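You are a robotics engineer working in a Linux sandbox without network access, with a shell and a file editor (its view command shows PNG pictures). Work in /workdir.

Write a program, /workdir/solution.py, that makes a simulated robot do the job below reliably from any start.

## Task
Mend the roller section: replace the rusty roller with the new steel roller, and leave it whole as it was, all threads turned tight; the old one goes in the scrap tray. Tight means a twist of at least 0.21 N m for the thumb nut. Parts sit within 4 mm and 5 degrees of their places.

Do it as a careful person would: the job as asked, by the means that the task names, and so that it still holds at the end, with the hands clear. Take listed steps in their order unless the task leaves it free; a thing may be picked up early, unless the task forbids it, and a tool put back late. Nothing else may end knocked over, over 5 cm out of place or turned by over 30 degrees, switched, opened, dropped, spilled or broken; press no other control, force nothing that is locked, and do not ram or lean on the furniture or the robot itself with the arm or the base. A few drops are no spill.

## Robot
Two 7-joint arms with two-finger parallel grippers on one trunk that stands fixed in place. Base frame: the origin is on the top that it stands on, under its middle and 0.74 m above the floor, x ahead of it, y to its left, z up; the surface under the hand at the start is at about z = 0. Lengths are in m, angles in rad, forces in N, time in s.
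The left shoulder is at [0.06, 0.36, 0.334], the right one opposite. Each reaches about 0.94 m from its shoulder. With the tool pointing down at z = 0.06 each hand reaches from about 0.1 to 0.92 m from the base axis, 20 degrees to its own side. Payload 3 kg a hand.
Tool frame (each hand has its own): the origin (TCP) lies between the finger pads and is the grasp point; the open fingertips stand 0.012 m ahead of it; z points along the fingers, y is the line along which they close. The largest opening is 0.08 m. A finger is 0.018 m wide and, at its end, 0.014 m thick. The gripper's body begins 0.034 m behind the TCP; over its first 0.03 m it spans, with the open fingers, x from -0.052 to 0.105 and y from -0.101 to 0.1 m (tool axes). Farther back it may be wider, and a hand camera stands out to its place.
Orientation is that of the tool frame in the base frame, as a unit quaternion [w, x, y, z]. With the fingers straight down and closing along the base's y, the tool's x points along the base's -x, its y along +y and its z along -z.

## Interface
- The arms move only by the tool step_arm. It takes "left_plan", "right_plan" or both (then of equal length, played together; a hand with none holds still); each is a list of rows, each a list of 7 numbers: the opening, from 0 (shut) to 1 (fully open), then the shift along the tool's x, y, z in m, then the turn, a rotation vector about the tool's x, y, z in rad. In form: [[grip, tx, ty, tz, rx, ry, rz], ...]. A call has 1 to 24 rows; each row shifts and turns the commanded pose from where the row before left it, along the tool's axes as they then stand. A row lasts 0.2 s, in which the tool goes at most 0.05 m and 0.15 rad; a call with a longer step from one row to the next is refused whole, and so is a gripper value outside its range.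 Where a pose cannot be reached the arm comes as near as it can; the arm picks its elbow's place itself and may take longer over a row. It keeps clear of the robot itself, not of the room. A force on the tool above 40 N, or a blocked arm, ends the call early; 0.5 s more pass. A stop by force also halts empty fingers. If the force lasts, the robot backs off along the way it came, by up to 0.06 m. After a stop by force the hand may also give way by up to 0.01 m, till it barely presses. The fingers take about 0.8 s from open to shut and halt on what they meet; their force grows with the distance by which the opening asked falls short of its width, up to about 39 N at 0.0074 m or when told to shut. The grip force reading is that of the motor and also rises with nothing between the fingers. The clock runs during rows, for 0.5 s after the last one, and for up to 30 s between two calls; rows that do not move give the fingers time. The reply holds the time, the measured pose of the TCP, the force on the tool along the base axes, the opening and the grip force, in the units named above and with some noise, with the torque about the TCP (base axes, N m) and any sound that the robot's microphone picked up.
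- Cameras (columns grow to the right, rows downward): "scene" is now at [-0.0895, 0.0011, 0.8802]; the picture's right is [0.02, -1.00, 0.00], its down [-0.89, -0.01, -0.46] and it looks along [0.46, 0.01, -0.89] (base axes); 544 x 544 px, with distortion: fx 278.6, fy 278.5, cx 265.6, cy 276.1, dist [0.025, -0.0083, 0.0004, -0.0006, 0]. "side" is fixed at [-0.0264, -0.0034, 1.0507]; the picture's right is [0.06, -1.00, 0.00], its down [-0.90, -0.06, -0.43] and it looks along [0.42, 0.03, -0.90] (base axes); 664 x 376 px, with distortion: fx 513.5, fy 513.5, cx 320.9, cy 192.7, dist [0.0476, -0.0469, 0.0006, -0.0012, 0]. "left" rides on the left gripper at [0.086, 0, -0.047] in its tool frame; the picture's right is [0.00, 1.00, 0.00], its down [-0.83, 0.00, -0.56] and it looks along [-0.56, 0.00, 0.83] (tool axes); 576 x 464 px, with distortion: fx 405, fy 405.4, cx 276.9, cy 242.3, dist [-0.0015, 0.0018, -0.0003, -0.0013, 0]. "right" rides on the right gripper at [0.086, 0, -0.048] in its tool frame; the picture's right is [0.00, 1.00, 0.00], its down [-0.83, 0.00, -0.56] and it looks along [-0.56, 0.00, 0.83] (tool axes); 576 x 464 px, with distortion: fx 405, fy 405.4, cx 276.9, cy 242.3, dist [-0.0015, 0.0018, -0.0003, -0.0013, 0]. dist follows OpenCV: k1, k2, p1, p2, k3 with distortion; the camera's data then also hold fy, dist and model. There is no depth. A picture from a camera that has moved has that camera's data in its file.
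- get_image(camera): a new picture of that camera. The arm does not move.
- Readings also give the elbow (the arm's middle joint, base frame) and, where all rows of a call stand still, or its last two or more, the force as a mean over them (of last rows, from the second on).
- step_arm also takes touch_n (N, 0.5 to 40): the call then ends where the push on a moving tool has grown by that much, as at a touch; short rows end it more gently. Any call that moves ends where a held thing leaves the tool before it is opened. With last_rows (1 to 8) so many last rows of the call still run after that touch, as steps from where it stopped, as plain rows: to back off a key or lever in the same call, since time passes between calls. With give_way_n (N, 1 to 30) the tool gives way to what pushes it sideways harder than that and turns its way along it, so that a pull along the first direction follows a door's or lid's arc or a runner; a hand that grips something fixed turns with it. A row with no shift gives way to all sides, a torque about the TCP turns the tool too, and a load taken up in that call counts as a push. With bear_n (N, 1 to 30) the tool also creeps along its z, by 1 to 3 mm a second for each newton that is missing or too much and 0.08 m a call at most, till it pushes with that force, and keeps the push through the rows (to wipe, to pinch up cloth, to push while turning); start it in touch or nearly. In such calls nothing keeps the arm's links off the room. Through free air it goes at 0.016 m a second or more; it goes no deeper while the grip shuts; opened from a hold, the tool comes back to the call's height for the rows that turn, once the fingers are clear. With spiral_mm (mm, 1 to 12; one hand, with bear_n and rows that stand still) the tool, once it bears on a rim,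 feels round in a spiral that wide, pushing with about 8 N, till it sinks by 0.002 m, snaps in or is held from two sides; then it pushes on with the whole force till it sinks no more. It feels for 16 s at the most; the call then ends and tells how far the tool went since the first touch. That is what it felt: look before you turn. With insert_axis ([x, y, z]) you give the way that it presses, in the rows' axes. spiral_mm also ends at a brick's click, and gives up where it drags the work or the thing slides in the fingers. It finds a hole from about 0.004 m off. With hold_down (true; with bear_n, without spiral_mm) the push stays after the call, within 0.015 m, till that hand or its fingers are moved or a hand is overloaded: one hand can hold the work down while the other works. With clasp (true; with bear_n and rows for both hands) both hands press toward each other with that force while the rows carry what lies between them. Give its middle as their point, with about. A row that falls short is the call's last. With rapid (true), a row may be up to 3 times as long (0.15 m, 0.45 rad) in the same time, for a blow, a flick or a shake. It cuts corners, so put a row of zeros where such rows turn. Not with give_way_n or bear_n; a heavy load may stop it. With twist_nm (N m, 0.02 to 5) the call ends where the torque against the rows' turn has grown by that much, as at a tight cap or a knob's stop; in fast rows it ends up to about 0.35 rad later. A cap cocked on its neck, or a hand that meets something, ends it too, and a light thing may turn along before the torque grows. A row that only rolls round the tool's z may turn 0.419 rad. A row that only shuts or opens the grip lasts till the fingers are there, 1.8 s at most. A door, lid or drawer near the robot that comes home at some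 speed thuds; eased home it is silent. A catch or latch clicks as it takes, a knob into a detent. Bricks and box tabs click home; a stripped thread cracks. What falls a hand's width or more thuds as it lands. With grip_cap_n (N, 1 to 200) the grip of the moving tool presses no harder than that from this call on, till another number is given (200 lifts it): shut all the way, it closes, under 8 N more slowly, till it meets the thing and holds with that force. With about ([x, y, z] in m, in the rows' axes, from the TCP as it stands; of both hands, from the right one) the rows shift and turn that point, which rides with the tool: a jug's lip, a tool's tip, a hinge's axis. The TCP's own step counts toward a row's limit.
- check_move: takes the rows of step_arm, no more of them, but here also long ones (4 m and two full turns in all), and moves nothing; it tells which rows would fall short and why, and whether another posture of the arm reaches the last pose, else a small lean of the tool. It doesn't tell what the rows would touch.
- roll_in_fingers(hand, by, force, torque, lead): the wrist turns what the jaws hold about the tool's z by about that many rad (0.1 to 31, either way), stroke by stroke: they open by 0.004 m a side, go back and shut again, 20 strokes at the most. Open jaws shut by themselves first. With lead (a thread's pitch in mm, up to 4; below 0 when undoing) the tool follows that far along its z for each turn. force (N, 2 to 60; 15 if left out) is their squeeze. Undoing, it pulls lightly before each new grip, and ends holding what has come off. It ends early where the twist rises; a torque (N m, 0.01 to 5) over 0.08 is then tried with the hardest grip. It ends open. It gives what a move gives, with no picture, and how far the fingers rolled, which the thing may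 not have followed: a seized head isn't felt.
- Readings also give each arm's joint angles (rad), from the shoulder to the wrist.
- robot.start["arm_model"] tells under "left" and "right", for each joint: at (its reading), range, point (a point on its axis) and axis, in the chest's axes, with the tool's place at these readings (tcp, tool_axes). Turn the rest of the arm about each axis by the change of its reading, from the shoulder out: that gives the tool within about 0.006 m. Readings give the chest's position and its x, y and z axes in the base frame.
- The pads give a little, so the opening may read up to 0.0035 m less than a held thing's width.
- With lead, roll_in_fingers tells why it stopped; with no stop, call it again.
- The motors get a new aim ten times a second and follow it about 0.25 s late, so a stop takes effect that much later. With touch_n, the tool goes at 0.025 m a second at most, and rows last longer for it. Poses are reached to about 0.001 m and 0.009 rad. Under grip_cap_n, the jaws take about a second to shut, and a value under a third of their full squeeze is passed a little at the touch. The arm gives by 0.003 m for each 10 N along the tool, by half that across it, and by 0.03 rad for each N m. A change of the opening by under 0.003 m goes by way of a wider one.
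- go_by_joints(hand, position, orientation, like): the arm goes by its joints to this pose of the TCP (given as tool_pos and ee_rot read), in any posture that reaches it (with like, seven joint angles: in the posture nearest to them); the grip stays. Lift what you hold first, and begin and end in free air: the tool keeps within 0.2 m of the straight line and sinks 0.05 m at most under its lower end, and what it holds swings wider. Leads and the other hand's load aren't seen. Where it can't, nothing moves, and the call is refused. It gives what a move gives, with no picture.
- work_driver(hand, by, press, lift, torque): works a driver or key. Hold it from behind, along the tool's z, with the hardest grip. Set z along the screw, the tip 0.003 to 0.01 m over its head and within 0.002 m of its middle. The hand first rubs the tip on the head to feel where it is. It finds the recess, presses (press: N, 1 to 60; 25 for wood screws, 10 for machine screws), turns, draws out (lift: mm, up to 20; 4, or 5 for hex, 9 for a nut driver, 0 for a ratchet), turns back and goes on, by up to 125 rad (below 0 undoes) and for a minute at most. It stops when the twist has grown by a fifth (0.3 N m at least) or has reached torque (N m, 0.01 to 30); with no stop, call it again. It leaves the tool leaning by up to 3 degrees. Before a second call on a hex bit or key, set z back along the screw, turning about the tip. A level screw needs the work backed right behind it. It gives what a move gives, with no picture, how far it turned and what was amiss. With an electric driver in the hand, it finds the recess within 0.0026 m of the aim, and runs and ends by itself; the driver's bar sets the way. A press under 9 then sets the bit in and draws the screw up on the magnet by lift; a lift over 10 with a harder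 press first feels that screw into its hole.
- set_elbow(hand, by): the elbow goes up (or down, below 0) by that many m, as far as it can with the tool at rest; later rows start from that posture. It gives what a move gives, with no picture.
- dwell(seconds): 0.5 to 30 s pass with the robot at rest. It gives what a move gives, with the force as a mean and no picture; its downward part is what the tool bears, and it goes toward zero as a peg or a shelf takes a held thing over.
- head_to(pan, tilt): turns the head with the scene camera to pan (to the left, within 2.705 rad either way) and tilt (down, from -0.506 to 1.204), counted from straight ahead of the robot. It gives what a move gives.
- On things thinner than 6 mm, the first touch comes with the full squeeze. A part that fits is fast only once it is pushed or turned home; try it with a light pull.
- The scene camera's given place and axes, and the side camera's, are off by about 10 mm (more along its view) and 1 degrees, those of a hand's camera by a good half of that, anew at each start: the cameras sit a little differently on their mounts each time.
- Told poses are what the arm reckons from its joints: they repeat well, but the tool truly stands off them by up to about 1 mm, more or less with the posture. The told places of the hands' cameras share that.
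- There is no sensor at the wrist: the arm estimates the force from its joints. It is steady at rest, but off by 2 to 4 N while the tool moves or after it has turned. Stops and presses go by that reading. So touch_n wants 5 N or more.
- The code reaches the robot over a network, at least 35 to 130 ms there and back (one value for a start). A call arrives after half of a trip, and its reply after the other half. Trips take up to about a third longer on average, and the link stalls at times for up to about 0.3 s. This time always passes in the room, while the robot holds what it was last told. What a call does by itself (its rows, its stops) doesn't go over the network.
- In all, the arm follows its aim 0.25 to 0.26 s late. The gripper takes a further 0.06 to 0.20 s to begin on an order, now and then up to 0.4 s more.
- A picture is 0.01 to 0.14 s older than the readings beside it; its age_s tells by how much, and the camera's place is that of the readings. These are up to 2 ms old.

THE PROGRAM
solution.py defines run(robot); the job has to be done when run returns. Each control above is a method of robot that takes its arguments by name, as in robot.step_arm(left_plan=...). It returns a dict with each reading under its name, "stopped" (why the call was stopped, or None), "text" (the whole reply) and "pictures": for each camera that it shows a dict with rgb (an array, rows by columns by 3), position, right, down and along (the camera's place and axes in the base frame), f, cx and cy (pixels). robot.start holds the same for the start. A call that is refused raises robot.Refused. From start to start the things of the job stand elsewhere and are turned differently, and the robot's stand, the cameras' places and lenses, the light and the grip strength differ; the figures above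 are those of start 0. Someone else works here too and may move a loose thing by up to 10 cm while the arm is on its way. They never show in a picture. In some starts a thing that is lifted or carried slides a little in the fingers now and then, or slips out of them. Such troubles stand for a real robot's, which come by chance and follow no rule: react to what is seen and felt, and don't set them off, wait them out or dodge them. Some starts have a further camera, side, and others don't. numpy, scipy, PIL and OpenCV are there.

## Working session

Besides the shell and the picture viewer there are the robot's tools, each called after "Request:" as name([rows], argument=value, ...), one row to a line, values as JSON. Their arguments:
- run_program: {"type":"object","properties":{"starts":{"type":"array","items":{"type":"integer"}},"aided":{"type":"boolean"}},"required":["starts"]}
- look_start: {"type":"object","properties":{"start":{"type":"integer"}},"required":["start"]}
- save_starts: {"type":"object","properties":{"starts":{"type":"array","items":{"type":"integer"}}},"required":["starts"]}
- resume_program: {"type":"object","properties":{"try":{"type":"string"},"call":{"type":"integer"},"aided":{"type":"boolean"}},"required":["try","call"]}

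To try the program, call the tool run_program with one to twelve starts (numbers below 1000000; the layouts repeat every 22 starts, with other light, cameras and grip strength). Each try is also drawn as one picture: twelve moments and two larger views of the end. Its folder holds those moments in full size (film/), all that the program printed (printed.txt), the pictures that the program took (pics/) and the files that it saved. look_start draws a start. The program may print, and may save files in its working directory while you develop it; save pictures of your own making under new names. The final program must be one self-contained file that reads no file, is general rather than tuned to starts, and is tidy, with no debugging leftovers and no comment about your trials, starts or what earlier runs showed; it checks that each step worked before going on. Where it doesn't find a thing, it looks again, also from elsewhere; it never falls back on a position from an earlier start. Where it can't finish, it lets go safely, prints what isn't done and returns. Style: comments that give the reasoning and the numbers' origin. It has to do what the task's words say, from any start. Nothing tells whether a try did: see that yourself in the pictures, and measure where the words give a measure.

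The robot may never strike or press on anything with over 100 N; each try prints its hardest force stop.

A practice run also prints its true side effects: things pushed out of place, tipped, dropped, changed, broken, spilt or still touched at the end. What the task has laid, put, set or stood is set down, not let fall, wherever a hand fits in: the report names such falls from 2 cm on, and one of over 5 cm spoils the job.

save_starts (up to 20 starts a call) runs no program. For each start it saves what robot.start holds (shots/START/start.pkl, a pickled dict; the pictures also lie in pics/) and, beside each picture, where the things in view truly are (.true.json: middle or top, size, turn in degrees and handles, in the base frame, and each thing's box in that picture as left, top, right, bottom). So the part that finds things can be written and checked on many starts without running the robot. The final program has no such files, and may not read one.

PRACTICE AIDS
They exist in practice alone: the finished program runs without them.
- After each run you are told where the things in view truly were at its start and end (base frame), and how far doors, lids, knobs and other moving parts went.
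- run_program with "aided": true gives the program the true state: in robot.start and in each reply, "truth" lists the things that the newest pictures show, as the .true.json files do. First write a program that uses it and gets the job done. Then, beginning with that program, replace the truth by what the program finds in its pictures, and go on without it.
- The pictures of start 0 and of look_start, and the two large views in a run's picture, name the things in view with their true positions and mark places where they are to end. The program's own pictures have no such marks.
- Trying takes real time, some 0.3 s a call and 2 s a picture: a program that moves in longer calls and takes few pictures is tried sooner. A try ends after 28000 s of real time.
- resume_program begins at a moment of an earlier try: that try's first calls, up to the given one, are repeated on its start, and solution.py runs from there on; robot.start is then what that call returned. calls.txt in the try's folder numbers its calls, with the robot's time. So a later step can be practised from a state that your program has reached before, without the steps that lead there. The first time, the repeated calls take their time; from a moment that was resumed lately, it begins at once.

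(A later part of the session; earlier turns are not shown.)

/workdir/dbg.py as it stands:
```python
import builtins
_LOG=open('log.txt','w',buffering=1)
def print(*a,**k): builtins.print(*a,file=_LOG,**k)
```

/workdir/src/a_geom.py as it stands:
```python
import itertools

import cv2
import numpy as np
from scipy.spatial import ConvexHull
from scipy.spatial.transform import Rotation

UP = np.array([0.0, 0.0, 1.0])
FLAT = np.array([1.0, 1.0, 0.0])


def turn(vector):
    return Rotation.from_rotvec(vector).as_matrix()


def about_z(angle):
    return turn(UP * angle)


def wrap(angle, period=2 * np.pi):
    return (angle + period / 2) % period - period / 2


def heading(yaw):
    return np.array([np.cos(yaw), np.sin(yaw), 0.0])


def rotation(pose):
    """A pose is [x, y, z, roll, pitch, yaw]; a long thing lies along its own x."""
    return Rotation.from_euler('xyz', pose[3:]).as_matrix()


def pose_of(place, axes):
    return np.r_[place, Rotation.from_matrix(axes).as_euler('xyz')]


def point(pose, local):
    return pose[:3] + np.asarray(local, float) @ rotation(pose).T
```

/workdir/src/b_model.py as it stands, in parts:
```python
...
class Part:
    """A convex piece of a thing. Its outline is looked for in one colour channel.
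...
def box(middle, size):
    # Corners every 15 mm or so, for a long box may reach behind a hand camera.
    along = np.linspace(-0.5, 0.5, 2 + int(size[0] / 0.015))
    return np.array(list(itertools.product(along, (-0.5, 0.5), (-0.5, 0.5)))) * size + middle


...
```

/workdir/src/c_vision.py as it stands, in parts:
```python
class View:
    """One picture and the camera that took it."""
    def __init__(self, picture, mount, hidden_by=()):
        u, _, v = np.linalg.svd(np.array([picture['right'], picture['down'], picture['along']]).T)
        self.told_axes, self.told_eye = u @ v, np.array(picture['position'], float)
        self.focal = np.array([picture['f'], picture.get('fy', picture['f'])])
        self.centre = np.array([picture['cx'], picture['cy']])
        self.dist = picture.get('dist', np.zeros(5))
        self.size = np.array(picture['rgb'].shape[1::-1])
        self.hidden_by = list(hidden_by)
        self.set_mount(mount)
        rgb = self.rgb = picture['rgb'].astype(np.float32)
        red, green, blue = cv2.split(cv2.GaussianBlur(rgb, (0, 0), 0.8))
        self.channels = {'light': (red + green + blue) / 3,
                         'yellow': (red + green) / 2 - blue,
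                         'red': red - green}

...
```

View /workdir/v/a.png

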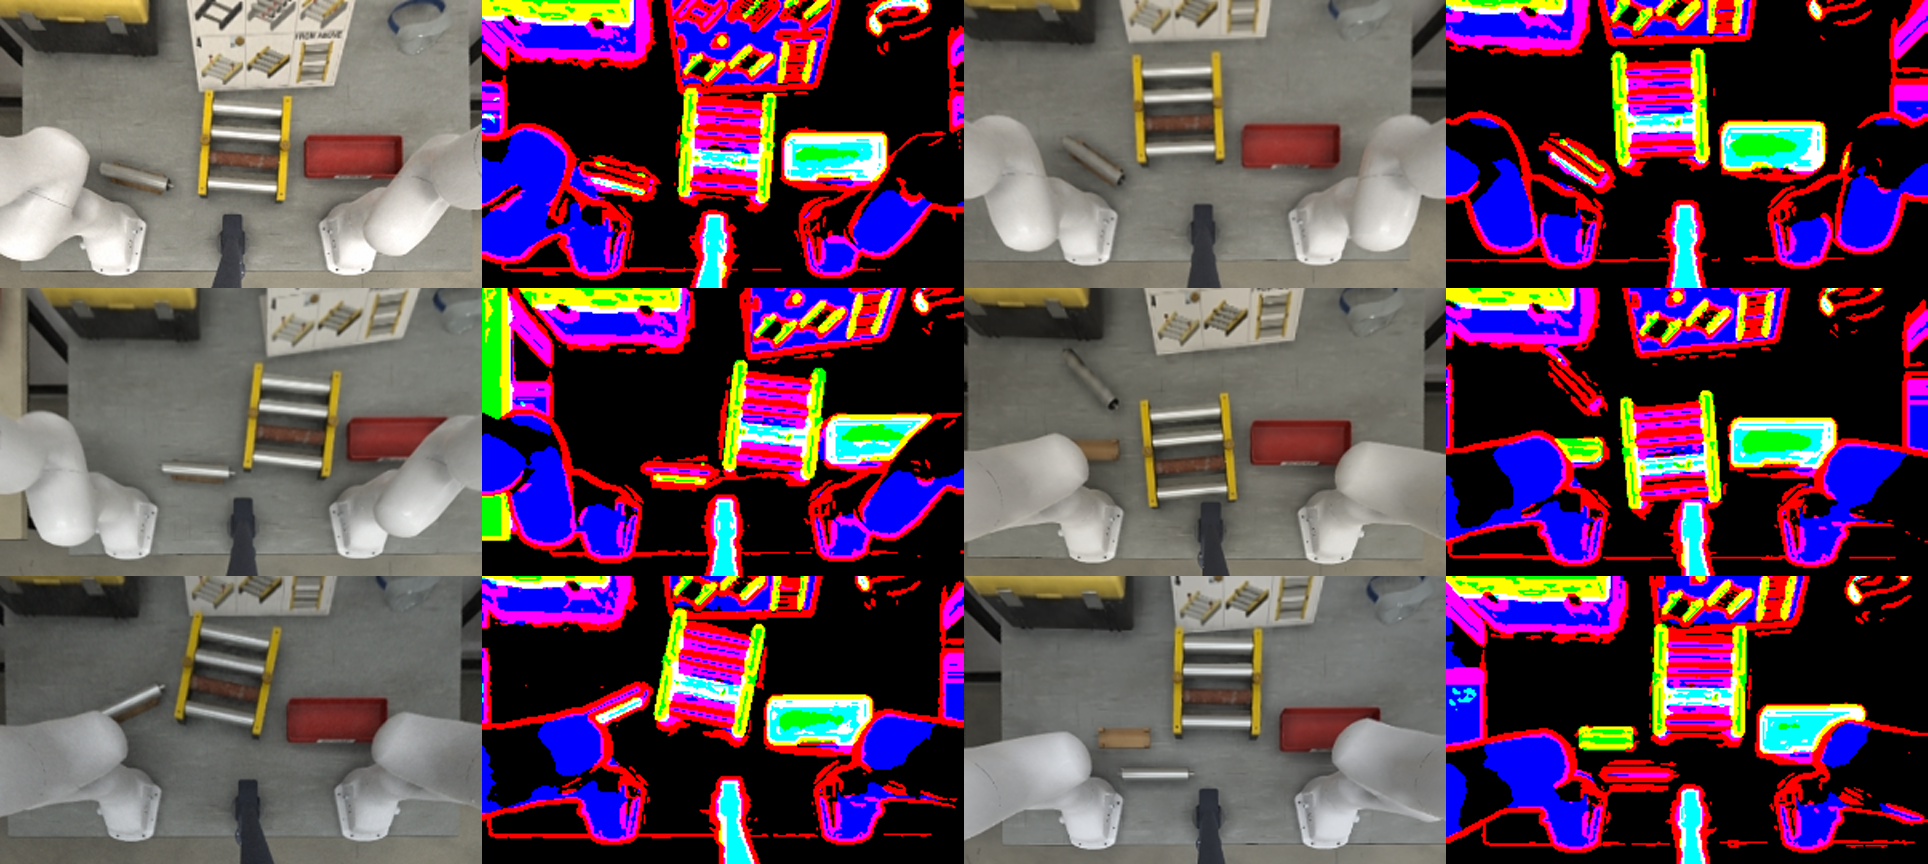

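```bash
cd /workdir; cat ex2.py; echo ----; cat ex6.py; echo ----; cat ex7.py; echo ----; cut -c1-260 runs/008_start0/printed.txt | grep -v '^$' | tail -24; cut -c1-200 runs/009_start0/printed.txt | tail -30
```

```text
def run(robot):
    T=robot.start['truth']
    L=Arm(robot,'left'); A=Arm(robot,'right')
    fr=[t for t in T if t['name']=='roller section frame'][0]
    c=np.array(fr['centre']); yaw=np.radians(fr['yaw']+90)
    nuts=sorted([np.array(t['centre']) for t in T if t['name']=='thumb nut'],key=lambda p:p[1])
    L.go([0.45,0.40,0.35],down(0))
    def shot(tag):
        A.log(tag)
        r=robot.get_image(camera=A.side)
        print('   ',[(t['name'],t['centre'],t['yaw'],t['tilt']) for t in r['truth'] if t['name'] in('thumb nut','yellow keeper bar','roller section frame')])
    def txt(rep):
        print('\n'.join(l for l in rep['text'].split('\n') if not l.startswith(('left_','right_','chest','head'))))
        print({k:v for k,v in rep.items() if k not in('text','truth','pictures') and not k.startswith(('left_','right_','chest','head'))})
    n=nuts[0]
    A.go(n+[0,0,0.1],down(yaw),grip=0.55)
    A.go([n[0],n[1],0.080],hold=2); shot('at nut')
    A.go(grip=0,hold=4); shot('shut')
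    for k in range(6):
        rep=robot.roll_in_fingers(hand='right',by=-6.283,force=30,lead=-1.25); A.take(rep); txt(rep); shot('roll')
        if A.gap<0.031: break
    A.sync()
    A.go(A.p+[0,0,0.03],grip=0,step=0.01); shot('lifted')
----
def run(robot):
    A=Arm(robot,'right'); A.grip=0.3
    N=('thumb nut',)
    def tz(): return A.rep['right_torque'][2]
    def tr(): 
        r=robot.get_image(camera='right'); return [(t['centre'],t['yaw'],t['tilt']) for t in r['truth'] if t['name']=='thumb nut' and t['centre'][1]<0]
    A.go(A.p+[0,0,-0.001],hold=2); A.log('press')
    tot=0
    rep=spin(A,3.4,-3.4/6.283*0.00125,0.3,twist_nm=0.2); tot+=3.4; A.log('first'); print(tr())
    for k in range(9):
        spin(A,-4.8,0,0.5,pre=1)
        q=A.rep['right_joint angles'][6]
        R0=A.mR
        rep=spin(A,4.8,-4.8/6.283*0.00125,0.3,pre=1,twist_nm=0.2); A.log('stroke'); print(tr())
        if rep['stopped']: break
    A.sync()
    A.go(grip=0.5,hold=2); A.log('open'); print(tr())
    q=A.rep['right_joint angles'][6]
    spin(A,-1.5-q,0,0.5)
    spin(A,0.3,0,0.5,rate=0.05,post=3); A.log('free turn')
    A.go(grip=0,hold=3); A.log('shut')
    for k in range(14):
        spin(A,0.05,0,0,rate=0.025,post=3); print(k,'Tz',tz(),'gap',A.gap,'lag',np.round(Rot.from_matrix(A.R.T@A.mR).as_rotvec()[2],3),A.force,tr() if k%2 else '',A.rep['text'].split('head pan')[1][25:])
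        if abs(tz())>0.6: break
    A.go(grip=0.5,hold=3); A.log('open'); print(tr())
----
def run(robot):
    A=Arm(robot,'right'); A.grip=0.5
    def tz(): return A.rep['right_torque'][2]
    def tr(): 
        r=robot.get_image(camera='right'); return [(t['centre'],t['yaw'],t['tilt']) for t in r['truth'] if t['name']=='thumb nut' and t['centre'][1]<0]
    p0=A.mp.copy();R0=A.mR.copy()
    def test(tw,rate,grip,by=0.7):
        A.go(p0,R0,grip=0.5)
        spin(A,-0.3,0,0.5,rate=0.3); spin(A,0.3,0,0.5,rate=rate)
        A.go(grip=grip,hold=2)
        Ra=A.mR
        rep=spin(A,by,0,grip,rate=rate,twist_nm=tw)
        print('tw',tw,'rate',rate,'grip',grip,'stop',bool(rep['stopped']),'turned',round(Rot.from_matrix(Ra.T@A.mR).as_rotvec()[2],3),'Tz',tz(),'gap',A.gap)
        A.go(grip=0.5)
    for tw in (0.2,0.3,0.4,0.5,0.7):
        test(tw,0.04,0); print(tr())
    for tw in (0.1,0.15,0.2):
        test(tw,0.04,0.55)
    A.go(p0,R0,grip=0.5)
    for tq in (0.3,0.45):
        rep=robot.roll_in_fingers(hand='right',by=3,force=30,torque=tq,lead=1.25); A.take(rep); txt(rep); A.sync(); A.log('r'); print(tr())
----
[([0.374, -0.098, 0.072], -97.0, 0)]
stopped in row 7 (right hand): the torque grew by the amount asked; the commanded pose is now the measured one
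stroke t 236.9 pos [ 0.3738 -0.0979  0.0768] err [0. 0. 0.] [0. 0. 0.] F [ 0.2 -0.4 -1.7] T [-0.12, -0.01, 0.09] gap 0.0288 22.2 q [-1.159, -0.497, 2.033, 2.604, 1.019, 0.531, -1.745]
[([0.374, -0.098, 0.072], 174.0, 0)]
open t 238.3 pos [ 0.3738 -0.0979  0.0768] err [0. 0. 0.] [ 0.002 -0.001  0.01 ] F [-0.6  0.3 -1.2] T [-0.08, 0.09, 0.03] gap 0.0398 0.1 q [-1.159, -0.499, 2.033, 2.604, 1.019, 0.531, -1.737]
[([0.374, -0.098, 0.072], 173.0, 0)]
free turn t 241.5 pos [ 0.3739 -0.0977  0.077 ] err [0.1 0.2 0.2] [ 0.002 -0.003  0.007] F [-1.6  2.1  0.3] T [-0.21, 0.11, 0.01] gap 0.0398 0.0 q [-1.096, -0.572, 1.981, 2.594, 1.107, 0.593, -1.253]
shut t 243.1 pos [ 0.374  -0.0978  0.0769] err [0.2 0.1 0.1] [ 0.002 -0.003  0.007] F [-0.8  1.8 -0.6] T [-0.2, 0.14, 0.03] gap 0.0286 39.0 q [-1.096, -0.572, 1.981, 2.594, 1.107, 0.593, -1.253]
0 Tz 0.19 gap 0.0286 lag 0.001 [-1.2  1.6 -0.3]  
1 Tz 0.12 gap 0.0286 lag -0.003 [-3.5  2.3  1. ] [([0.374, -0.098, 0.072], 168.0, 0)] 
2 Tz 0.01 gap 0.0286 lag 0.001 [-0.3  2.8  0.1]  
3 Tz 0.27 gap 0.0286 lag -0.003 [-2.5  1.2 -0.4] [([0.374, -0.098, 0.072], 163.0, 0)] 
4 Tz 0.0 gap 0.0286 lag -0.006 [-1.   1.7 -0.9]  
5 Tz 0.12 gap 0.0286 lag -0.005 [ 0.5  2.  -1.1] [([0.374, -0.098, 0.072], 159.0, 0)] 
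6 Tz 0.38 gap 0.0288 lag -0.008 [-1.5  2.4 -1.8]  
7 Tz 0.39 gap 0.029 lag -0.008 [-1.1  2.8 -0.9] [([0.374, -0.098, 0.072], 157.0, 0)] 
8 Tz 0.15 gap 0.0292 lag -0.002 [2.8 3.3 0.2]  
9 Tz 0.25 gap 0.0293 lag -0.001 [-1.1  2.4 -0.2] [([0.374, -0.098, 0.072], 156.0, 0)] 
10 Tz 0.0 gap 0.0293 lag -0.004 [-2.6  1.8 -1.3]  
11 Tz 0.06 gap 0.0293 lag 0.005 [-0.5  0.7 -1.6] [([0.374, -0.098, 0.072], 156.0, 0)] 
12 Tz 0.11 gap 0.0292 lag 0.0 [-1.9  0.7 -0.1]  
13 Tz 0.14 gap 0.029 lag 0.004 [-1.8  1.6 -0.5] [([0.374, -0.098, 0.072], 156.0, 0)] 
open t 267.0 pos [ 0.3735 -0.098   0.0767] err [-0.3 -0.1 -0.1] [-0.002  0.003  0.006] F [-2.1  1.8 -1.3] T [-0.19, 0.15, -0.03] gap 0.04 0.1 q [-1.038, -0.665, 1.927, 2.581, 1.189, 0.682, -0.6]
[([0.374, -0.098, 0.072], 156.0, 0)]
stopped in row 5 (right hand): the torque grew by the amount asked; the commanded pose is now the measured one
tw 0.2 rate 0.04 grip 0 stop True turned 0.113 Tz -0.14 gap 0.0286
[([0.374, -0.098, 0.072], 156.0, 0)]
stopped in row 6 (right hand): the torque grew by the amount asked; the commanded pose is now the measured one
tw 0.3 rate 0.04 grip 0 stop True turned 0.143 Tz -0.29 gap 0.0286
[([0.374, -0.098, 0.072], 156.0, 0)]
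stopped in row 6 (right hand): the torque grew by the amount asked; the commanded pose is now the measured one
tw 0.4 rate 0.04 grip 0 stop True turned 0.145 Tz -0.02 gap 0.0286
[([0.374, -0.098, 0.072], 156.0, 0)]
stopped in row 6 (right hand): the torque grew by the amount asked; the commanded pose is now the measured one
tw 0.5 rate 0.04 grip 0 stop True turned 0.155 Tz 0.01 gap 0.0286
[([0.374, -0.098, 0.072], 155.0, 0)]
tw 0.7 rate 0.04 grip 0 stop False turned 0.687 Tz 0.27 gap 0.0286
[([0.374, -0.098, 0.072], 155.0, 0)]
tw 0.1 rate 0.04 grip 0.55 stop False turned 0.699 Tz -0.15 gap 0.0436
tw 0.15 rate 0.04 grip 0.55 stop False turned 0.705 Tz -0.06 gap 0.0436
tw 0.2 rate 0.04 grip 0.55 stop False turned 0.701 Tz -0.01 gap 0.0436
t: 362.5
fingers rolled: 0.192
strokes: 2
stopped: the twist at the wrist rose to the torque asked for
r t 362.5 pos [ 0.3739 -0.0981  0.0761] err [0. 0. 0.] [0. 0. 0.] F [-1.7  2.   1.4] T [-0.11, -0.16, -0.05] gap 0.0457 0.0 q [-1.045, -0.661, 1.934, 2.58, 1.176, 0.674, -0.415]
[([0.374, -0.098, 0.072], 154.0, 0)]
t: 381.1
fingers rolled: 3.002
strokes: 3
r t 381.1 pos [ 0.3744 -0.0991  0.076 ] err [0. 0. 0.] [0. 0. 0.] F [-1.6  2.5  1.4] T [-0.23, 0.01, -0.15] gap 0.0443 0.1 q [-1.012, -0.721, 1.908, 2.578, 1.23, 0.717, 0.454]
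[([0.374, -0.098, 0.072], 153.0, 0)]
```

```bash
cd /workdir; cat >> src/a_geom.py <<'E'

def compose(outer, inner):
    return pose_of(point(outer, inner[:3]), rotation(outer) @ rotation(inner))


def inverse(pose):
    return pose_of(-pose[:3] @ rotation(pose), rotation(pose).T)


def level(place, yaw):
    return np.r_[place, 0.0, 0.0, yaw]


def moved(pose, shift):
    return np.r_[pose[:3] + shift, pose[3:]]


def at_height(pose, z):
    return moved(pose, (z - pose[2]) * UP)


def apart(a, b):
    return np.hypot(a[0] - b[0], a[1] - b[1])

E
cat > src/d_arm.py <<'E'

class Trouble(Exception):
    """A step did not work. Looking again and repeating it may cure that."""


# A hand's pose has its z up and its x the way the camera looks: the tool frame turned over.
OVER = np.diag([-1.0, 1.0, -1.0])
FULL_OPENING = 0.08
# Joint readings, alike for both arms. Folded, the hand swings round high over the bench.
# Stowed, the arm leans away backwards, out of the head camera's view and the other arm's way.
FOLDED = np.array([-1.2, -0.35, 0.0, 2.15, 0.0, 1.34, -0.785])
STOWED = np.array([-2.75, 0.35, 0.0, 1.55, 0.0, 1.24, -0.785])
HIGH = 0.40  # clears the leaflet, the tallest thing on the bench at 0.27 m


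class Arm:
    def __init__(self, robot, side):
        self.robot, self.side = robot, side
        self.sign = 1 if side == 'left' else -1
        self.model = robot.start['arm_model'][side]
        self.chest = np.array(robot.start['chest position'])
        self.shoulder = self.chest + self.model['point'][1]
        self.read(robot.start)
        self.opening = min(self.gap, FULL_OPENING)
        self.mount = np.zeros(6)
        self.in_camera = compose(inverse(View(robot.start['pictures'][side], self.mount).told), self.pose)
        self.frame = None  # the frame's pose as this arm reckons: the arms differ by a millimetre

    def read(self, reply):
        w, x, y, z = reply[self.side + '_ee_rot']
        self.pose = pose_of(reply[self.side + '_tool_pos'], Rotation.from_quat([x, y, z, w]).as_matrix() @ OVER)
        self.gap = reply[self.side + '_finger_gap']
        self.joints = np.array(reply[self.side + '_joint angles'])
        # The last joint tells which whole turn the yaw is in.
        rough = self.bearing(self.pose) + self.sign * self.joints[6]
        self.pose[5] = rough + wrap(self.pose[5] - rough)

    def bearing(self, place):
        return np.arctan2(place[1] - self.shoulder[1], place[0] - self.shoulder[0])

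    def easy_yaw(self, place):
        """The yaw at which the wrist is in the middle of its range of 2.86 rad either way."""
        return self.bearing(place) + self.sign * np.mean(self.model['range'][6])

    def wound(self, pose):
        easy = self.easy_yaw(pose)
        return np.r_[pose[:5], easy + wrap(pose[5] - easy)]

    def facing(self, pose):
        """Of a long thing's two yaws, the one that has the camera on the shoulder's side."""
        bearing = self.bearing(pose)
        return bearing + wrap(pose[5] - bearing, np.pi)

    def rows(self, way, step, rate):
        rows, last = [], self.pose
        for start, goal in zip([self.pose] + way, way):
            change = goal - start
            rolling = np.linalg.norm(change[:3]) < 0.004 and np.linalg.norm(change[3:5]) < 0.03 and rate > 0.2
            count = int(max(np.linalg.norm(change[:3]) / step, np.linalg.norm(change[3:]) / rate)) + 1
            for k in range(1, count + 1):
                pose = start + change * k / count
                tool = rotation(last) @ OVER
                twist = Rotation.from_matrix(tool.T @ rotation(pose) @ OVER).as_rotvec()
                rows.append([self.opening / FULL_OPENING, *((pose[:3] - last[:3]) @ tool), *twist])
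                last = pose
        return rows

    def play(self, rows, **stops):
        """Returns why the arm stopped early, or None."""
        for k in range(0, len(rows), 24):
            reply = self.robot.step_arm(**{self.side + '_plan': np.array(rows[k:k + 24], float).tolist()}, **stops)
            self.read(reply)
            if reply['stopped']:
                return reply['stopped']

    def reaches(self, way):
        rows = self.rows([self.wound(pose) for pose in way], 1.0, 2.0)
        try:
            reply = self.robot.check_move(**{self.side + '_plan': np.array(rows, float).tolist()})
        except self.robot.Refused:
            return False
        return 'fall short' not in reply['text']

    def go(self, *way, step=0.04, rate=0.14):
        way = [self.wound(pose) for pose in way]
        stopped = self.play(self.rows(way, step, rate))
        if stopped:
            raise Trouble(f'the {self.side} arm {stopped}')
        if np.linalg.norm(self.pose[:3] - way[-1][:3]) > 0.01:
            raise Trouble(f'the {self.side} arm fell short')

    def settle(self, pose):
        """Friction in the joints leaves the hand up to 1 mm and 0.009 rad off: take that out."""
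        self.go(pose, step=0.02)
        for _ in range(5):
            miss = self.wound(pose) - self.pose
            if abs(miss[:3]).max() < 0.0003 and abs(miss[5]) < 0.0025:
                break
            self.go(pose)

    def feel(self, pose, force, step=0.004):
        """Moves slowly toward the pose. True if the hand met something on the way."""
        stopped = self.play(self.rows([self.wound(pose)], step, 0.1), touch_n=force)
        if stopped and 'left the tool' in stopped:
            raise Trouble('the part slipped out of the fingers')
        return bool(stopped)

    def jaws(self, opening):
        self.opening = opening
        self.play([[opening / FULL_OPENING, 0, 0, 0, 0, 0, 0]] * 2)

    def swing(self, joints):
        """Goes to these joint readings, in steps short enough for go_by_joints to accept."""
        start = self.joints
        count = int(abs(joints[0] - start[0]) / 1.6) + 1
        for k in range(1, count + 1):
            posture = start + (joints - start) * k / count
            axes, shift = np.eye(3), np.zeros(3)
            for pivot, axis, angle in zip(self.model['point'], self.model['axis'], posture - self.model['at']):
                joint = turn(np.array(axis) / np.linalg.norm(axis) * angle)
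                shift, axes = shift + axes @ (pivot - joint @ pivot), axes @ joint
            x, y, z, w = Rotation.from_matrix(axes @ np.transpose(self.model['tool_axes'])).as_quat()
            place = axes @ self.model['tcp'] + shift + self.chest
            self.read(self.robot.go_by_joints(hand=self.side, position=place.tolist(),
                                              orientation=[w, x, y, z], like=posture.tolist()))

    def stow(self):
        if self.joints[0] > STOWED[0] + 0.3 or self.pose[0] > 0:
            self.swing(FOLDED)
            self.swing(STOWED)

    def unstow(self, toward):
        self.swing(FOLDED)
        self.swing(np.r_[-self.sign * self.bearing(toward), FOLDED[1:]])

    def look(self):
        """A picture from this hand. Its camera's axes also tell the hand's pose, to one more digit."""
        view = View(self.robot.get_image(camera=self.side)['pictures'][self.side], self.mount)
        view.hand = compose(view.told, self.in_camera)
        fingers = [Part(box([0, side * (self.gap / 2 + 0.015), 0.011], [0.026, 0.032, 0.05])) for side in (-1, 1)]
        view.hidden_by.append((fingers, view.hand))
        return view

E
python3 - <<'E'
s=open('/workdir/src/c_vision.py').read()
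s=s.replace("""        self.focal = np.array(""","""        self.told = pose_of(self.told_eye, self.told_axes)
        self.focal = np.array(""")
open('/workdir/src/c_vision.py','w').write(s)
s=open('/workdir/src/d_arm.py').read()
s=s.replace("""            rolling = np.linalg.norm(change[:3]) < 0.004 and np.linalg.norm(change[3:5]) < 0.03 and rate > 0.2\n""","")
open('/workdir/src/d_arm.py','w').write(s)
E
cat > ex11.py <<'E'
np.set_printoptions(precision=4,suppress=True,linewidth=200)
def run(robot):
    A={s:Arm(robot,s) for s in ('left','right')}
    for a in A.values():
        a.go(at_height(a.pose,HIGH)); a.stow(); print(a.side,a.pose,a.joints,robot.dwell(seconds=0.5)['t'])
    robot.head_to(pan=0,tilt=1.1); T=robot.get_image(camera='scene')['truth']
    a=A['right']; a.unstow([0.3,0.1]); print(a.pose,a.joints,robot.dwell(seconds=0.5)['t'])
    def new(T): return [t for t in T if t['name']=='steel roller' and t['centre'][1]>0.22][0]
    a.go(level([0.33,0.15,0.15],1.0))
    t=new(T)
    for off in (0.05,0.065,0.08):
        p=level(t['centre'],np.radians(t['yaw']))
        ok=False
        for flip in (0,np.pi):
            y=a.facing(p)+flip; g=level(p[:3]-off*heading(y)+0.005*UP,y)
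            away=(g[:3]-A['left'].shoulder)*FLAT; away/=np.linalg.norm(away)
            way=[moved(g,0.09*away+0.09*UP),moved(g,0.05*UP),g]
            ok=a.reaches(way); print(off,flip,ok)
            if ok: break
        if not ok: continue
        a.jaws(0.054); a.go(*way[:2]); a.settle(way[1]); print('touch',a.feel(g,8)); a.jaws(0); 
        r=robot.dwell(seconds=0.5); print('gap',a.gap,r['right_finger_force'])
        a.go(moved(g,0.03*UP),step=0.008)
        for k in range(3):
            robot.dwell(seconds=3); r=robot.get_image(camera='right'); print(a.pose,a.gap,new(r['truth']))
            a.go(moved(g,(0.05 if k%2==0 else 0.03)*UP+0.01*away))
        a.go(moved(g,0.02*UP)); a.feel(moved(g,-0.003*UP),6); print(a.pose); a.jaws(0.054); a.go(way[1]); t=new(robot.get_image(camera='right')['truth']); print(t); a.go(way[0])
E
cat src/a_geom.py src/b_model.py src/c_vision.py src/d_arm.py dbg.py ex11.py > solution.py
```

```text
(no output)
```

Request:
run_program(starts=[13,1], aided=true)

```text
start 13: the program ran to its end; ended at 106 s after 77 calls; force stops 0; side effects: none; picture: runs/013_start13/film.png
truly, at the start (base frame, m): roller section frame middle [0.362, 0.07, 0.039], turned -88.0 degrees; steel roller middle [0.25, 0.065, 0.045], turned -88.0 degrees; steel roller middle [0.22, 0.329, 0.028], turned -125.0 degrees; steel roller middle [0.399, 0.072, 0.045], turned -88.0 degrees; steel roller middle [0.474, 0.075, 0.045], turned -88.0 degrees; yellow keeper bar middle [0.357, 0.184, 0.057], turned -88.0 degrees; yellow keeper bar middle [0.367, -0.044, 0.057], turned -88.0 degrees; thumb nut middle [0.357, 0.184, 0.072], turned -88.0 degrees; thumb nut middle [0.367, -0.044, 0.072], turned -88.0 degrees; rusty roller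 middle [0.324, 0.069, 0.045], turned -88.0 degrees; scrap tray top [0.265, -0.265, 0.004], turned -90.0 degrees; tool box lid middle [0.689, 0.52, 0.167], turned to -0.0 degrees (shut 0.0, open 105.0); leaflet middle [0.696, 0.02, 0.133], turned -88.0 degrees; tool box middle [0.69, 0.52, 0.062], turned -92.0 degrees; safety goggles middle [0.68, -0.47, 0.037], turned -65.0 degrees
truly, at the end (base frame, m): roller section frame middle [0.362, 0.07, 0.039], turned -88.0 degrees; steel roller middle [0.25, 0.065, 0.045], turned -88.0 degrees; steel roller middle [0.22, 0.329, 0.028], turned -125.0 degrees; steel roller middle [0.399, 0.072, 0.045], turned -88.0 degrees; steel roller middle [0.474, 0.075, 0.045], turned -88.0 degrees; yellow keeper bar middle [0.357, 0.184, 0.057], turned -88.0 degrees; yellow keeper bar middle [0.367, -0.044, 0.057], turned -88.0 degrees; thumb nut middle [0.357, 0.184, 0.072], turned -88.0 degrees; thumb nut middle [0.367, -0.044, 0.072], turned -88.0 degrees; rusty roller middle [0.324, 0.069, 0.045], turned -88.0 degrees; scrap tray top [0.265, -0.265, 0.004], turned -90.0 degrees; roller cradle middle [0.221, 0.329, 0.01], turned -125.0 degrees; tool box lid middle [0.689, 0.52, 0.167], turned to -0.0 degrees (shut 0.0, open 105.0); tool box middle [0.69, 0.52, 0.062], turned -92.0 degrees
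truly, parts that move: tool box lid turns from 0 (shut) to 105 (open) degrees: -0 at the start, -0 to -0 on the way, -0 at the end

start 1: the program ran to its end; ended at 66 s after 47 calls; force stops 0; side effects: none; picture: runs/013_start1/film.png
truly, at the start (base frame, m): roller section frame middle [0.283, -0.036, 0.039], turned -94.0 degrees; steel roller middle [0.171, -0.028, 0.045], turned -94.0 degrees; steel roller middle [0.202, 0.291, 0.028], turned -104.0 degrees; steel roller middle [0.321, -0.039, 0.045], turned -94.0 degrees; steel roller middle [0.396, -0.044, 0.045], turned -94.0 degrees; yellow keeper bar middle [0.292, 0.078, 0.057], turned -94.0 degrees; yellow keeper bar middle [0.275, -0.15, 0.057], turned -94.0 degrees; thumb nut middle [0.292, 0.078, 0.072], turned -94.0 degrees; thumb nut middle [0.275, -0.15, 0.072], turned -94.0 degrees; rusty roller middle [0.246, -0.033, 0.045], turned -94.0 degrees; scrap tray top [0.265, -0.365, 0.004], turned -90.0 degrees; leaflet middle [0.582, -0.101, 0.133], turned -87.0 degrees; scrap tray middle [0.265, -0.365, 0.02], turned -90.0 degrees; tool box lid middle [0.689, 0.42, 0.167], turned to -0.0 degrees (shut 0.0, open 105.0); safety goggles middle [0.68, -0.57, 0.037], turned -65.0 degrees
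truly, at the end (base frame, m): roller section frame middle [0.283, -0.036, 0.039], turned -94.0 degrees; steel roller middle [0.171, -0.028, 0.045], turned -94.0 degrees; steel roller middle [0.202, 0.291, 0.028], turned -104.0 degrees; steel roller middle [0.321, -0.039, 0.045], turned -94.0 degrees; steel roller middle [0.396, -0.044, 0.045], turned -94.0 degrees; yellow keeper bar middle [0.292, 0.078, 0.057], turned -94.0 degrees; yellow keeper bar middle [0.275, -0.15, 0.057], turned -94.0 degrees; thumb nut middle [0.292, 0.078, 0.072], turned -94.0 degrees; thumb nut middle [0.275, -0.15, 0.072], turned -94.0 degrees; rusty roller middle [0.246, -0.033, 0.045], turned -94.0 degrees; scrap tray top [0.265, -0.365, 0.004], turned -90.0 degrees; roller cradle middle [0.202, 0.29, 0.01], turned -104.0 degrees; leaflet middle [0.582, -0.101, 0.133], turned -87.0 degrees
truly, parts that move: tool box lid turns from 0 (shut) to 105 (open) degrees: -0 at the start, -0 to -0 on the way, -0 at the end
```

```bash
cd /workdir; cat runs/013_start{13,1}/log.txt | sed "s/'name': 'steel roller', //; s/'size': \[0.236, 0.04, 0.04\], //"
```

```text
left [-0.5533  0.6146  0.3494 -0.0022 -0.0039  1.965 ] [-2.705  0.349 -0.052  1.552  0.023  1.239 -0.796] 9.7
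right [-0.5538 -0.6137  0.3492  0.0011 -0.0055 -1.9606] [-2.693  0.349 -0.07   1.553  0.028  1.236 -0.806] 18.6
[ 0.2679  0.0393  0.4455 -0.0016 -0.0012  1.8718] [ 1.058 -0.351  0.028  2.15   0.01   1.34  -0.789] 30.1
0.05 0 False
0.05 3.141592653589793 True
touch False
gap 0.0395 38.0
[0.248  0.3703 0.064  0.0018 0.0035 4.102 ] 0.0395 {'centre': [0.219, 0.329, 0.06], 'yaw': -125.0, 'tilt': 0, 'foot_top_z': [0.04, 0.08]}
[ 0.2589  0.3695  0.0823 -0.0001 -0.0045  4.0948] 0.0395 {'centre': [0.23, 0.329, 0.079], 'yaw': -126.0, 'tilt': 0, 'foot_top_z': [0.059, 0.099]}
[0.2582 0.3715 0.0636 0.0001 0.0045 4.102 ] 0.0395 {'centre': [0.23, 0.33, 0.059], 'yaw': -125.0, 'tilt': 0, 'foot_top_z': [0.039, 0.08]}
[ 0.2489  0.3702  0.0316 -0.0009 -0.0018  4.1038]
{'centre': [0.22, 0.328, 0.028], 'yaw': -125.0, 'tilt': 0, 'foot_top_z': [0.008, 0.048]}
0.065 0 False
0.065 3.141592653589793 True
touch False
gap 0.0395 37.6
[0.257  0.3821 0.0622 0.0027 0.0008 4.1038] 0.0395 {'centre': [0.22, 0.329, 0.054], 'yaw': -125.0, 'tilt': 2, 'foot_top_z': [0.029, 0.079]}
[ 0.2664  0.3818  0.0829  0.0018 -0.0009  4.1038] 0.0395 {'centre': [0.23, 0.329, 0.075], 'yaw': -125.0, 'tilt': 3, 'foot_top_z': [0.05, 0.1]}
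[ 0.2681  0.3827  0.0642 -0.0018  0.0009  4.093 ] 0.0395 {'centre': [0.23, 0.33, 0.055], 'yaw': -126.0, 'tilt': 3, 'foot_top_z': [0.03, 0.08]}
[ 0.2576  0.3813  0.0371 -0.0046 -0.0044  4.1065]
{'centre': [0.22, 0.329, 0.028], 'yaw': -125.0, 'tilt': 0, 'foot_top_z': [0.008, 0.048]}
0.08 0 False
0.08 3.141592653589793 False
left [-0.5542  0.6134  0.3493  0.0028 -0.0006  1.9623] [-2.693  0.351 -0.066  1.55   0.023  1.239 -0.801] 9.2
right [-0.5544 -0.6139  0.3493 -0.0022 -0.0033 -1.9623] [-2.695  0.351 -0.066  1.552  0.024  1.236 -0.803] 17.2
[ 0.2674  0.039   0.445  -0.0016 -0.0012  1.8774] [ 1.056 -0.353  0.031  2.152  0.01   1.339 -0.796] 28.0
0.05 0 False
0.05 3.141592653589793 False
0.065 0 False
0.065 3.141592653589793 False
0.08 0 True
touch False
gap 0.0396 44.7
[ 0.1825  0.2129  0.0637 -0.0025 -0.0032  1.3254] 0.0396 {'centre': [0.201, 0.289, 0.044], 'yaw': -104.0, 'tilt': 11, 'foot_top_z': [0.002, 0.085]}
[ 0.1881  0.2057  0.0828 -0.0007  0.0056  1.327 ] 0.0396 {'centre': [0.207, 0.28, 0.057], 'yaw': -104.0, 'tilt': 15, 'foot_top_z': [0.007, 0.107]}
[ 0.1896  0.2061  0.0643  0.004  -0.0209  1.3226] 0.0396 {'centre': [0.209, 0.283, 0.044], 'yaw': -104.0, 'tilt': 11, 'foot_top_z': [0.003, 0.086]}
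[ 0.1828  0.213   0.0334  0.0007 -0.0056  1.3282]
{'centre': [0.202, 0.291, 0.028], 'yaw': -104.0, 'tilt': 1, 'foot_top_z': [0.008, 0.048]}
```

```bash
cd /workdir; ls; ls src runs; cat src/a_geom.py src/b_model.py
```

```text
dbg.py
ex1.py
ex10.py
ex11.py
ex2.py
ex3.py
ex4.py
ex5.py
ex6.py
ex7.py
ex8.py
ex9.py
exc.py
kin.py
lay.py
lib0.py
lib1.py
lib2.py
mont.py
pics
runs
shots
show.py
solution.py
src
start0
t1.py
t2.py
t3.py
t4.py
t5.py
tl.py
v
vt.py
runs:
003_start0
004_start0
005_start0
006_start0
007_start0
008_start0
009_start0
010_start1
010_start13
010_start19
010_start21
010_start4
010_start5
011_start1
011_start11
011_start13
011_start4
012_start1
013_start1
013_start13

src:
a_geom.py
b_model.py
c_vision.py
d_arm.py
import itertools

import cv2
import numpy as np
from scipy.spatial import ConvexHull
from scipy.spatial.transform import Rotation

UP = np.array([0.0, 0.0, 1.0])
FLAT = np.array([1.0, 1.0, 0.0])


def turn(vector):
    return Rotation.from_rotvec(vector).as_matrix()


def about_z(angle):
    return turn(UP * angle)


def wrap(angle, period=2 * np.pi):
    return (angle + period / 2) % period - period / 2


def heading(yaw):
    return np.array([np.cos(yaw), np.sin(yaw), 0.0])


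def rotation(pose):
    """A pose is [x, y, z, roll, pitch, yaw]; a long thing lies along its own x."""
    return Rotation.from_euler('xyz', pose[3:]).as_matrix()


def pose_of(place, axes):
    return np.r_[place, Rotation.from_matrix(axes).as_euler('xyz')]


def point(pose, local):
    return pose[:3] + np.asarray(local, float) @ rotation(pose).T


def compose(outer, inner):
    return pose_of(point(outer, inner[:3]), rotation(outer) @ rotation(inner))


def inverse(pose):
    return pose_of(-pose[:3] @ rotation(pose), rotation(pose).T)


def level(place, yaw):
    return np.r_[place, 0.0, 0.0, yaw]


def moved(pose, shift):
    return np.r_[pose[:3] + shift, pose[3:]]


def at_height(pose, z):
    return moved(pose, (z - pose[2]) * UP)


def apart(a, b):
    return np.hypot(a[0] - b[0], a[1] - b[1])


# The parts' sizes in m, from fitting these outlines to close pictures of them.
KEEPER = np.array([0.300, 0.0219, 0.014])
PIN_U, PIN_HOLE, STUD_HOLE = 0.136, 0.00345, 0.0047
NUT_RADIUS, NUT_HEIGHT, BORE = 0.0146, 0.014, 0.00445
ROLLER_RADIUS, BODY, CAP_RADIUS, CAP_END, STUB_RADIUS, STUB_END = 0.020, 0.099, 0.019, 0.101, 0.005, 0.118
TRAY = np.array([0.290, 0.120, 0.040])
RAIL_V, RAIL_TOP, AXLE_Z, KEEPER_Z, NUT_Z, STUD_TOP = 0.114, 0.050, 0.045, 0.057, 0.0721, 0.078
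SLOTS = (-0.1125, -0.0375, 0.0375, 0.1125)


class Part:
    """A convex piece of a thing. Its outline is looked for in one colour channel.

    sign is +1 where the inside is higher in that channel, -1 where lower, 0 if either.
    A part with no channel only hides others; one that is not solid hides nothing.
    """

    def __init__(self, corners, channel=None, sign=0, solid=True):
        self.corners, self.channel, self.sign = corners, channel, sign
        self.planes = np.unique(ConvexHull(corners).equations.round(7), axis=0) if solid else None


def box(middle, size):
    # Corners every 15 mm or so, for a long box may reach behind a hand camera.
    along = np.linspace(-0.5, 0.5, 2 + int(size[0] / 0.015))
    return np.array(list(itertools.product(along, (-0.5, 0.5), (-0.5, 0.5)))) * size + middle


def rings(middle, axis, profile):
    """Corners of a round piece; profile lists (place along the axis, radius)."""
    angle = np.linspace(0, 2 * np.pi, 40, endpoint=False)
    ring = np.c_[np.zeros(40), np.cos(angle), np.sin(angle)]
    return np.roll(np.vstack([ring * r + [s, 0, 0] for s, r in profile]), axis, axis=1) + middle


def disc(middle, axis, at, radius, channel, sign):
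    return Part(rings(middle, axis, [(at, radius)]), channel, sign, solid=False)


def keeper_parts(middle=np.zeros(3)):
    holes = ((-PIN_U, PIN_HOLE), (0, STUD_HOLE), (PIN_U, PIN_HOLE))
    return [Part(box(middle, KEEPER), 'yellow', 1)] + [
        disc(middle + [u, 0, 0], 2, face * KEEPER[2] / 2, radius, 'yellow', -1)
        for u, radius in holes for face in (-1, 1)]


def nut_parts(middle=np.zeros(3)):
    r, h = NUT_RADIUS, NUT_HEIGHT / 2
    body = Part(rings(middle, 2, [(-h, r - 0.0004), (0.0007 - h, r), (h - 0.0007, r), (h, r - 0.0004)]), 'yellow')
    # The bore begins 1.1 mm down, under a countersink, and must not be hidden by the body.
    body.planes = Part(rings(middle, 2, [(0.0011 - h, r), (h - 0.0011, r)])).planes
    return [body] + [disc(middle, 2, face * (h - 0.0011), BORE, 'light', -1) for face in (-1, 1)]


def roller_parts(middle=np.zeros(3), axis=0, rusty=False):
    body = [(s, ROLLER_RADIUS) for s in np.linspace(-BODY, BODY, 9)]
    parts = [Part(rings(middle, axis, body), 'red' if rusty else 'light', int(rusty))]
    cap = np.array([(CAP_END - 0.001, CAP_RADIUS), (CAP_END, CAP_RADIUS)])
    stub = np.array([(CAP_END, STUB_RADIUS), (STUB_END - 0.001, STUB_RADIUS), (STUB_END, STUB_RADIUS - 0.001)])
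    for end in (-1, 1):
        parts += [Part(rings(middle, axis, cap * [end, 1]), 'light', -1, solid=False),
                  Part(rings(middle, axis, stub * [end, 1]), 'light')]
    return parts


def tray_parts():
    corner = rings(np.zeros(3), 2, [(-TRAY[2] / 2, 0.014), (TRAY[2] / 2, 0.014)])
    return [Part(corner + np.sign(corner) * (TRAY / 2 - 0.014) * FLAT, 'red', 1)]


def frame_parts(keepers=(-1, 1), nuts=(-1, 1), rollers=SLOTS):
    parts = []
    for rail in (-1, 1):
        stud = np.array([0, rail * RAIL_V, 0])
        if rail in keepers:
            parts += keeper_parts(stud + KEEPER_Z * UP)
        if rail in nuts:
            parts += nut_parts(stud + NUT_Z * UP) + [disc(stud, 2, STUD_TOP, 0.003, 'light', 1)]
    for u in rollers:
        parts.append(Part(rings([u, 0, AXLE_Z], 1, [(-0.1025, 0.0205), (0.1025, 0.0205)])))
    return parts
```

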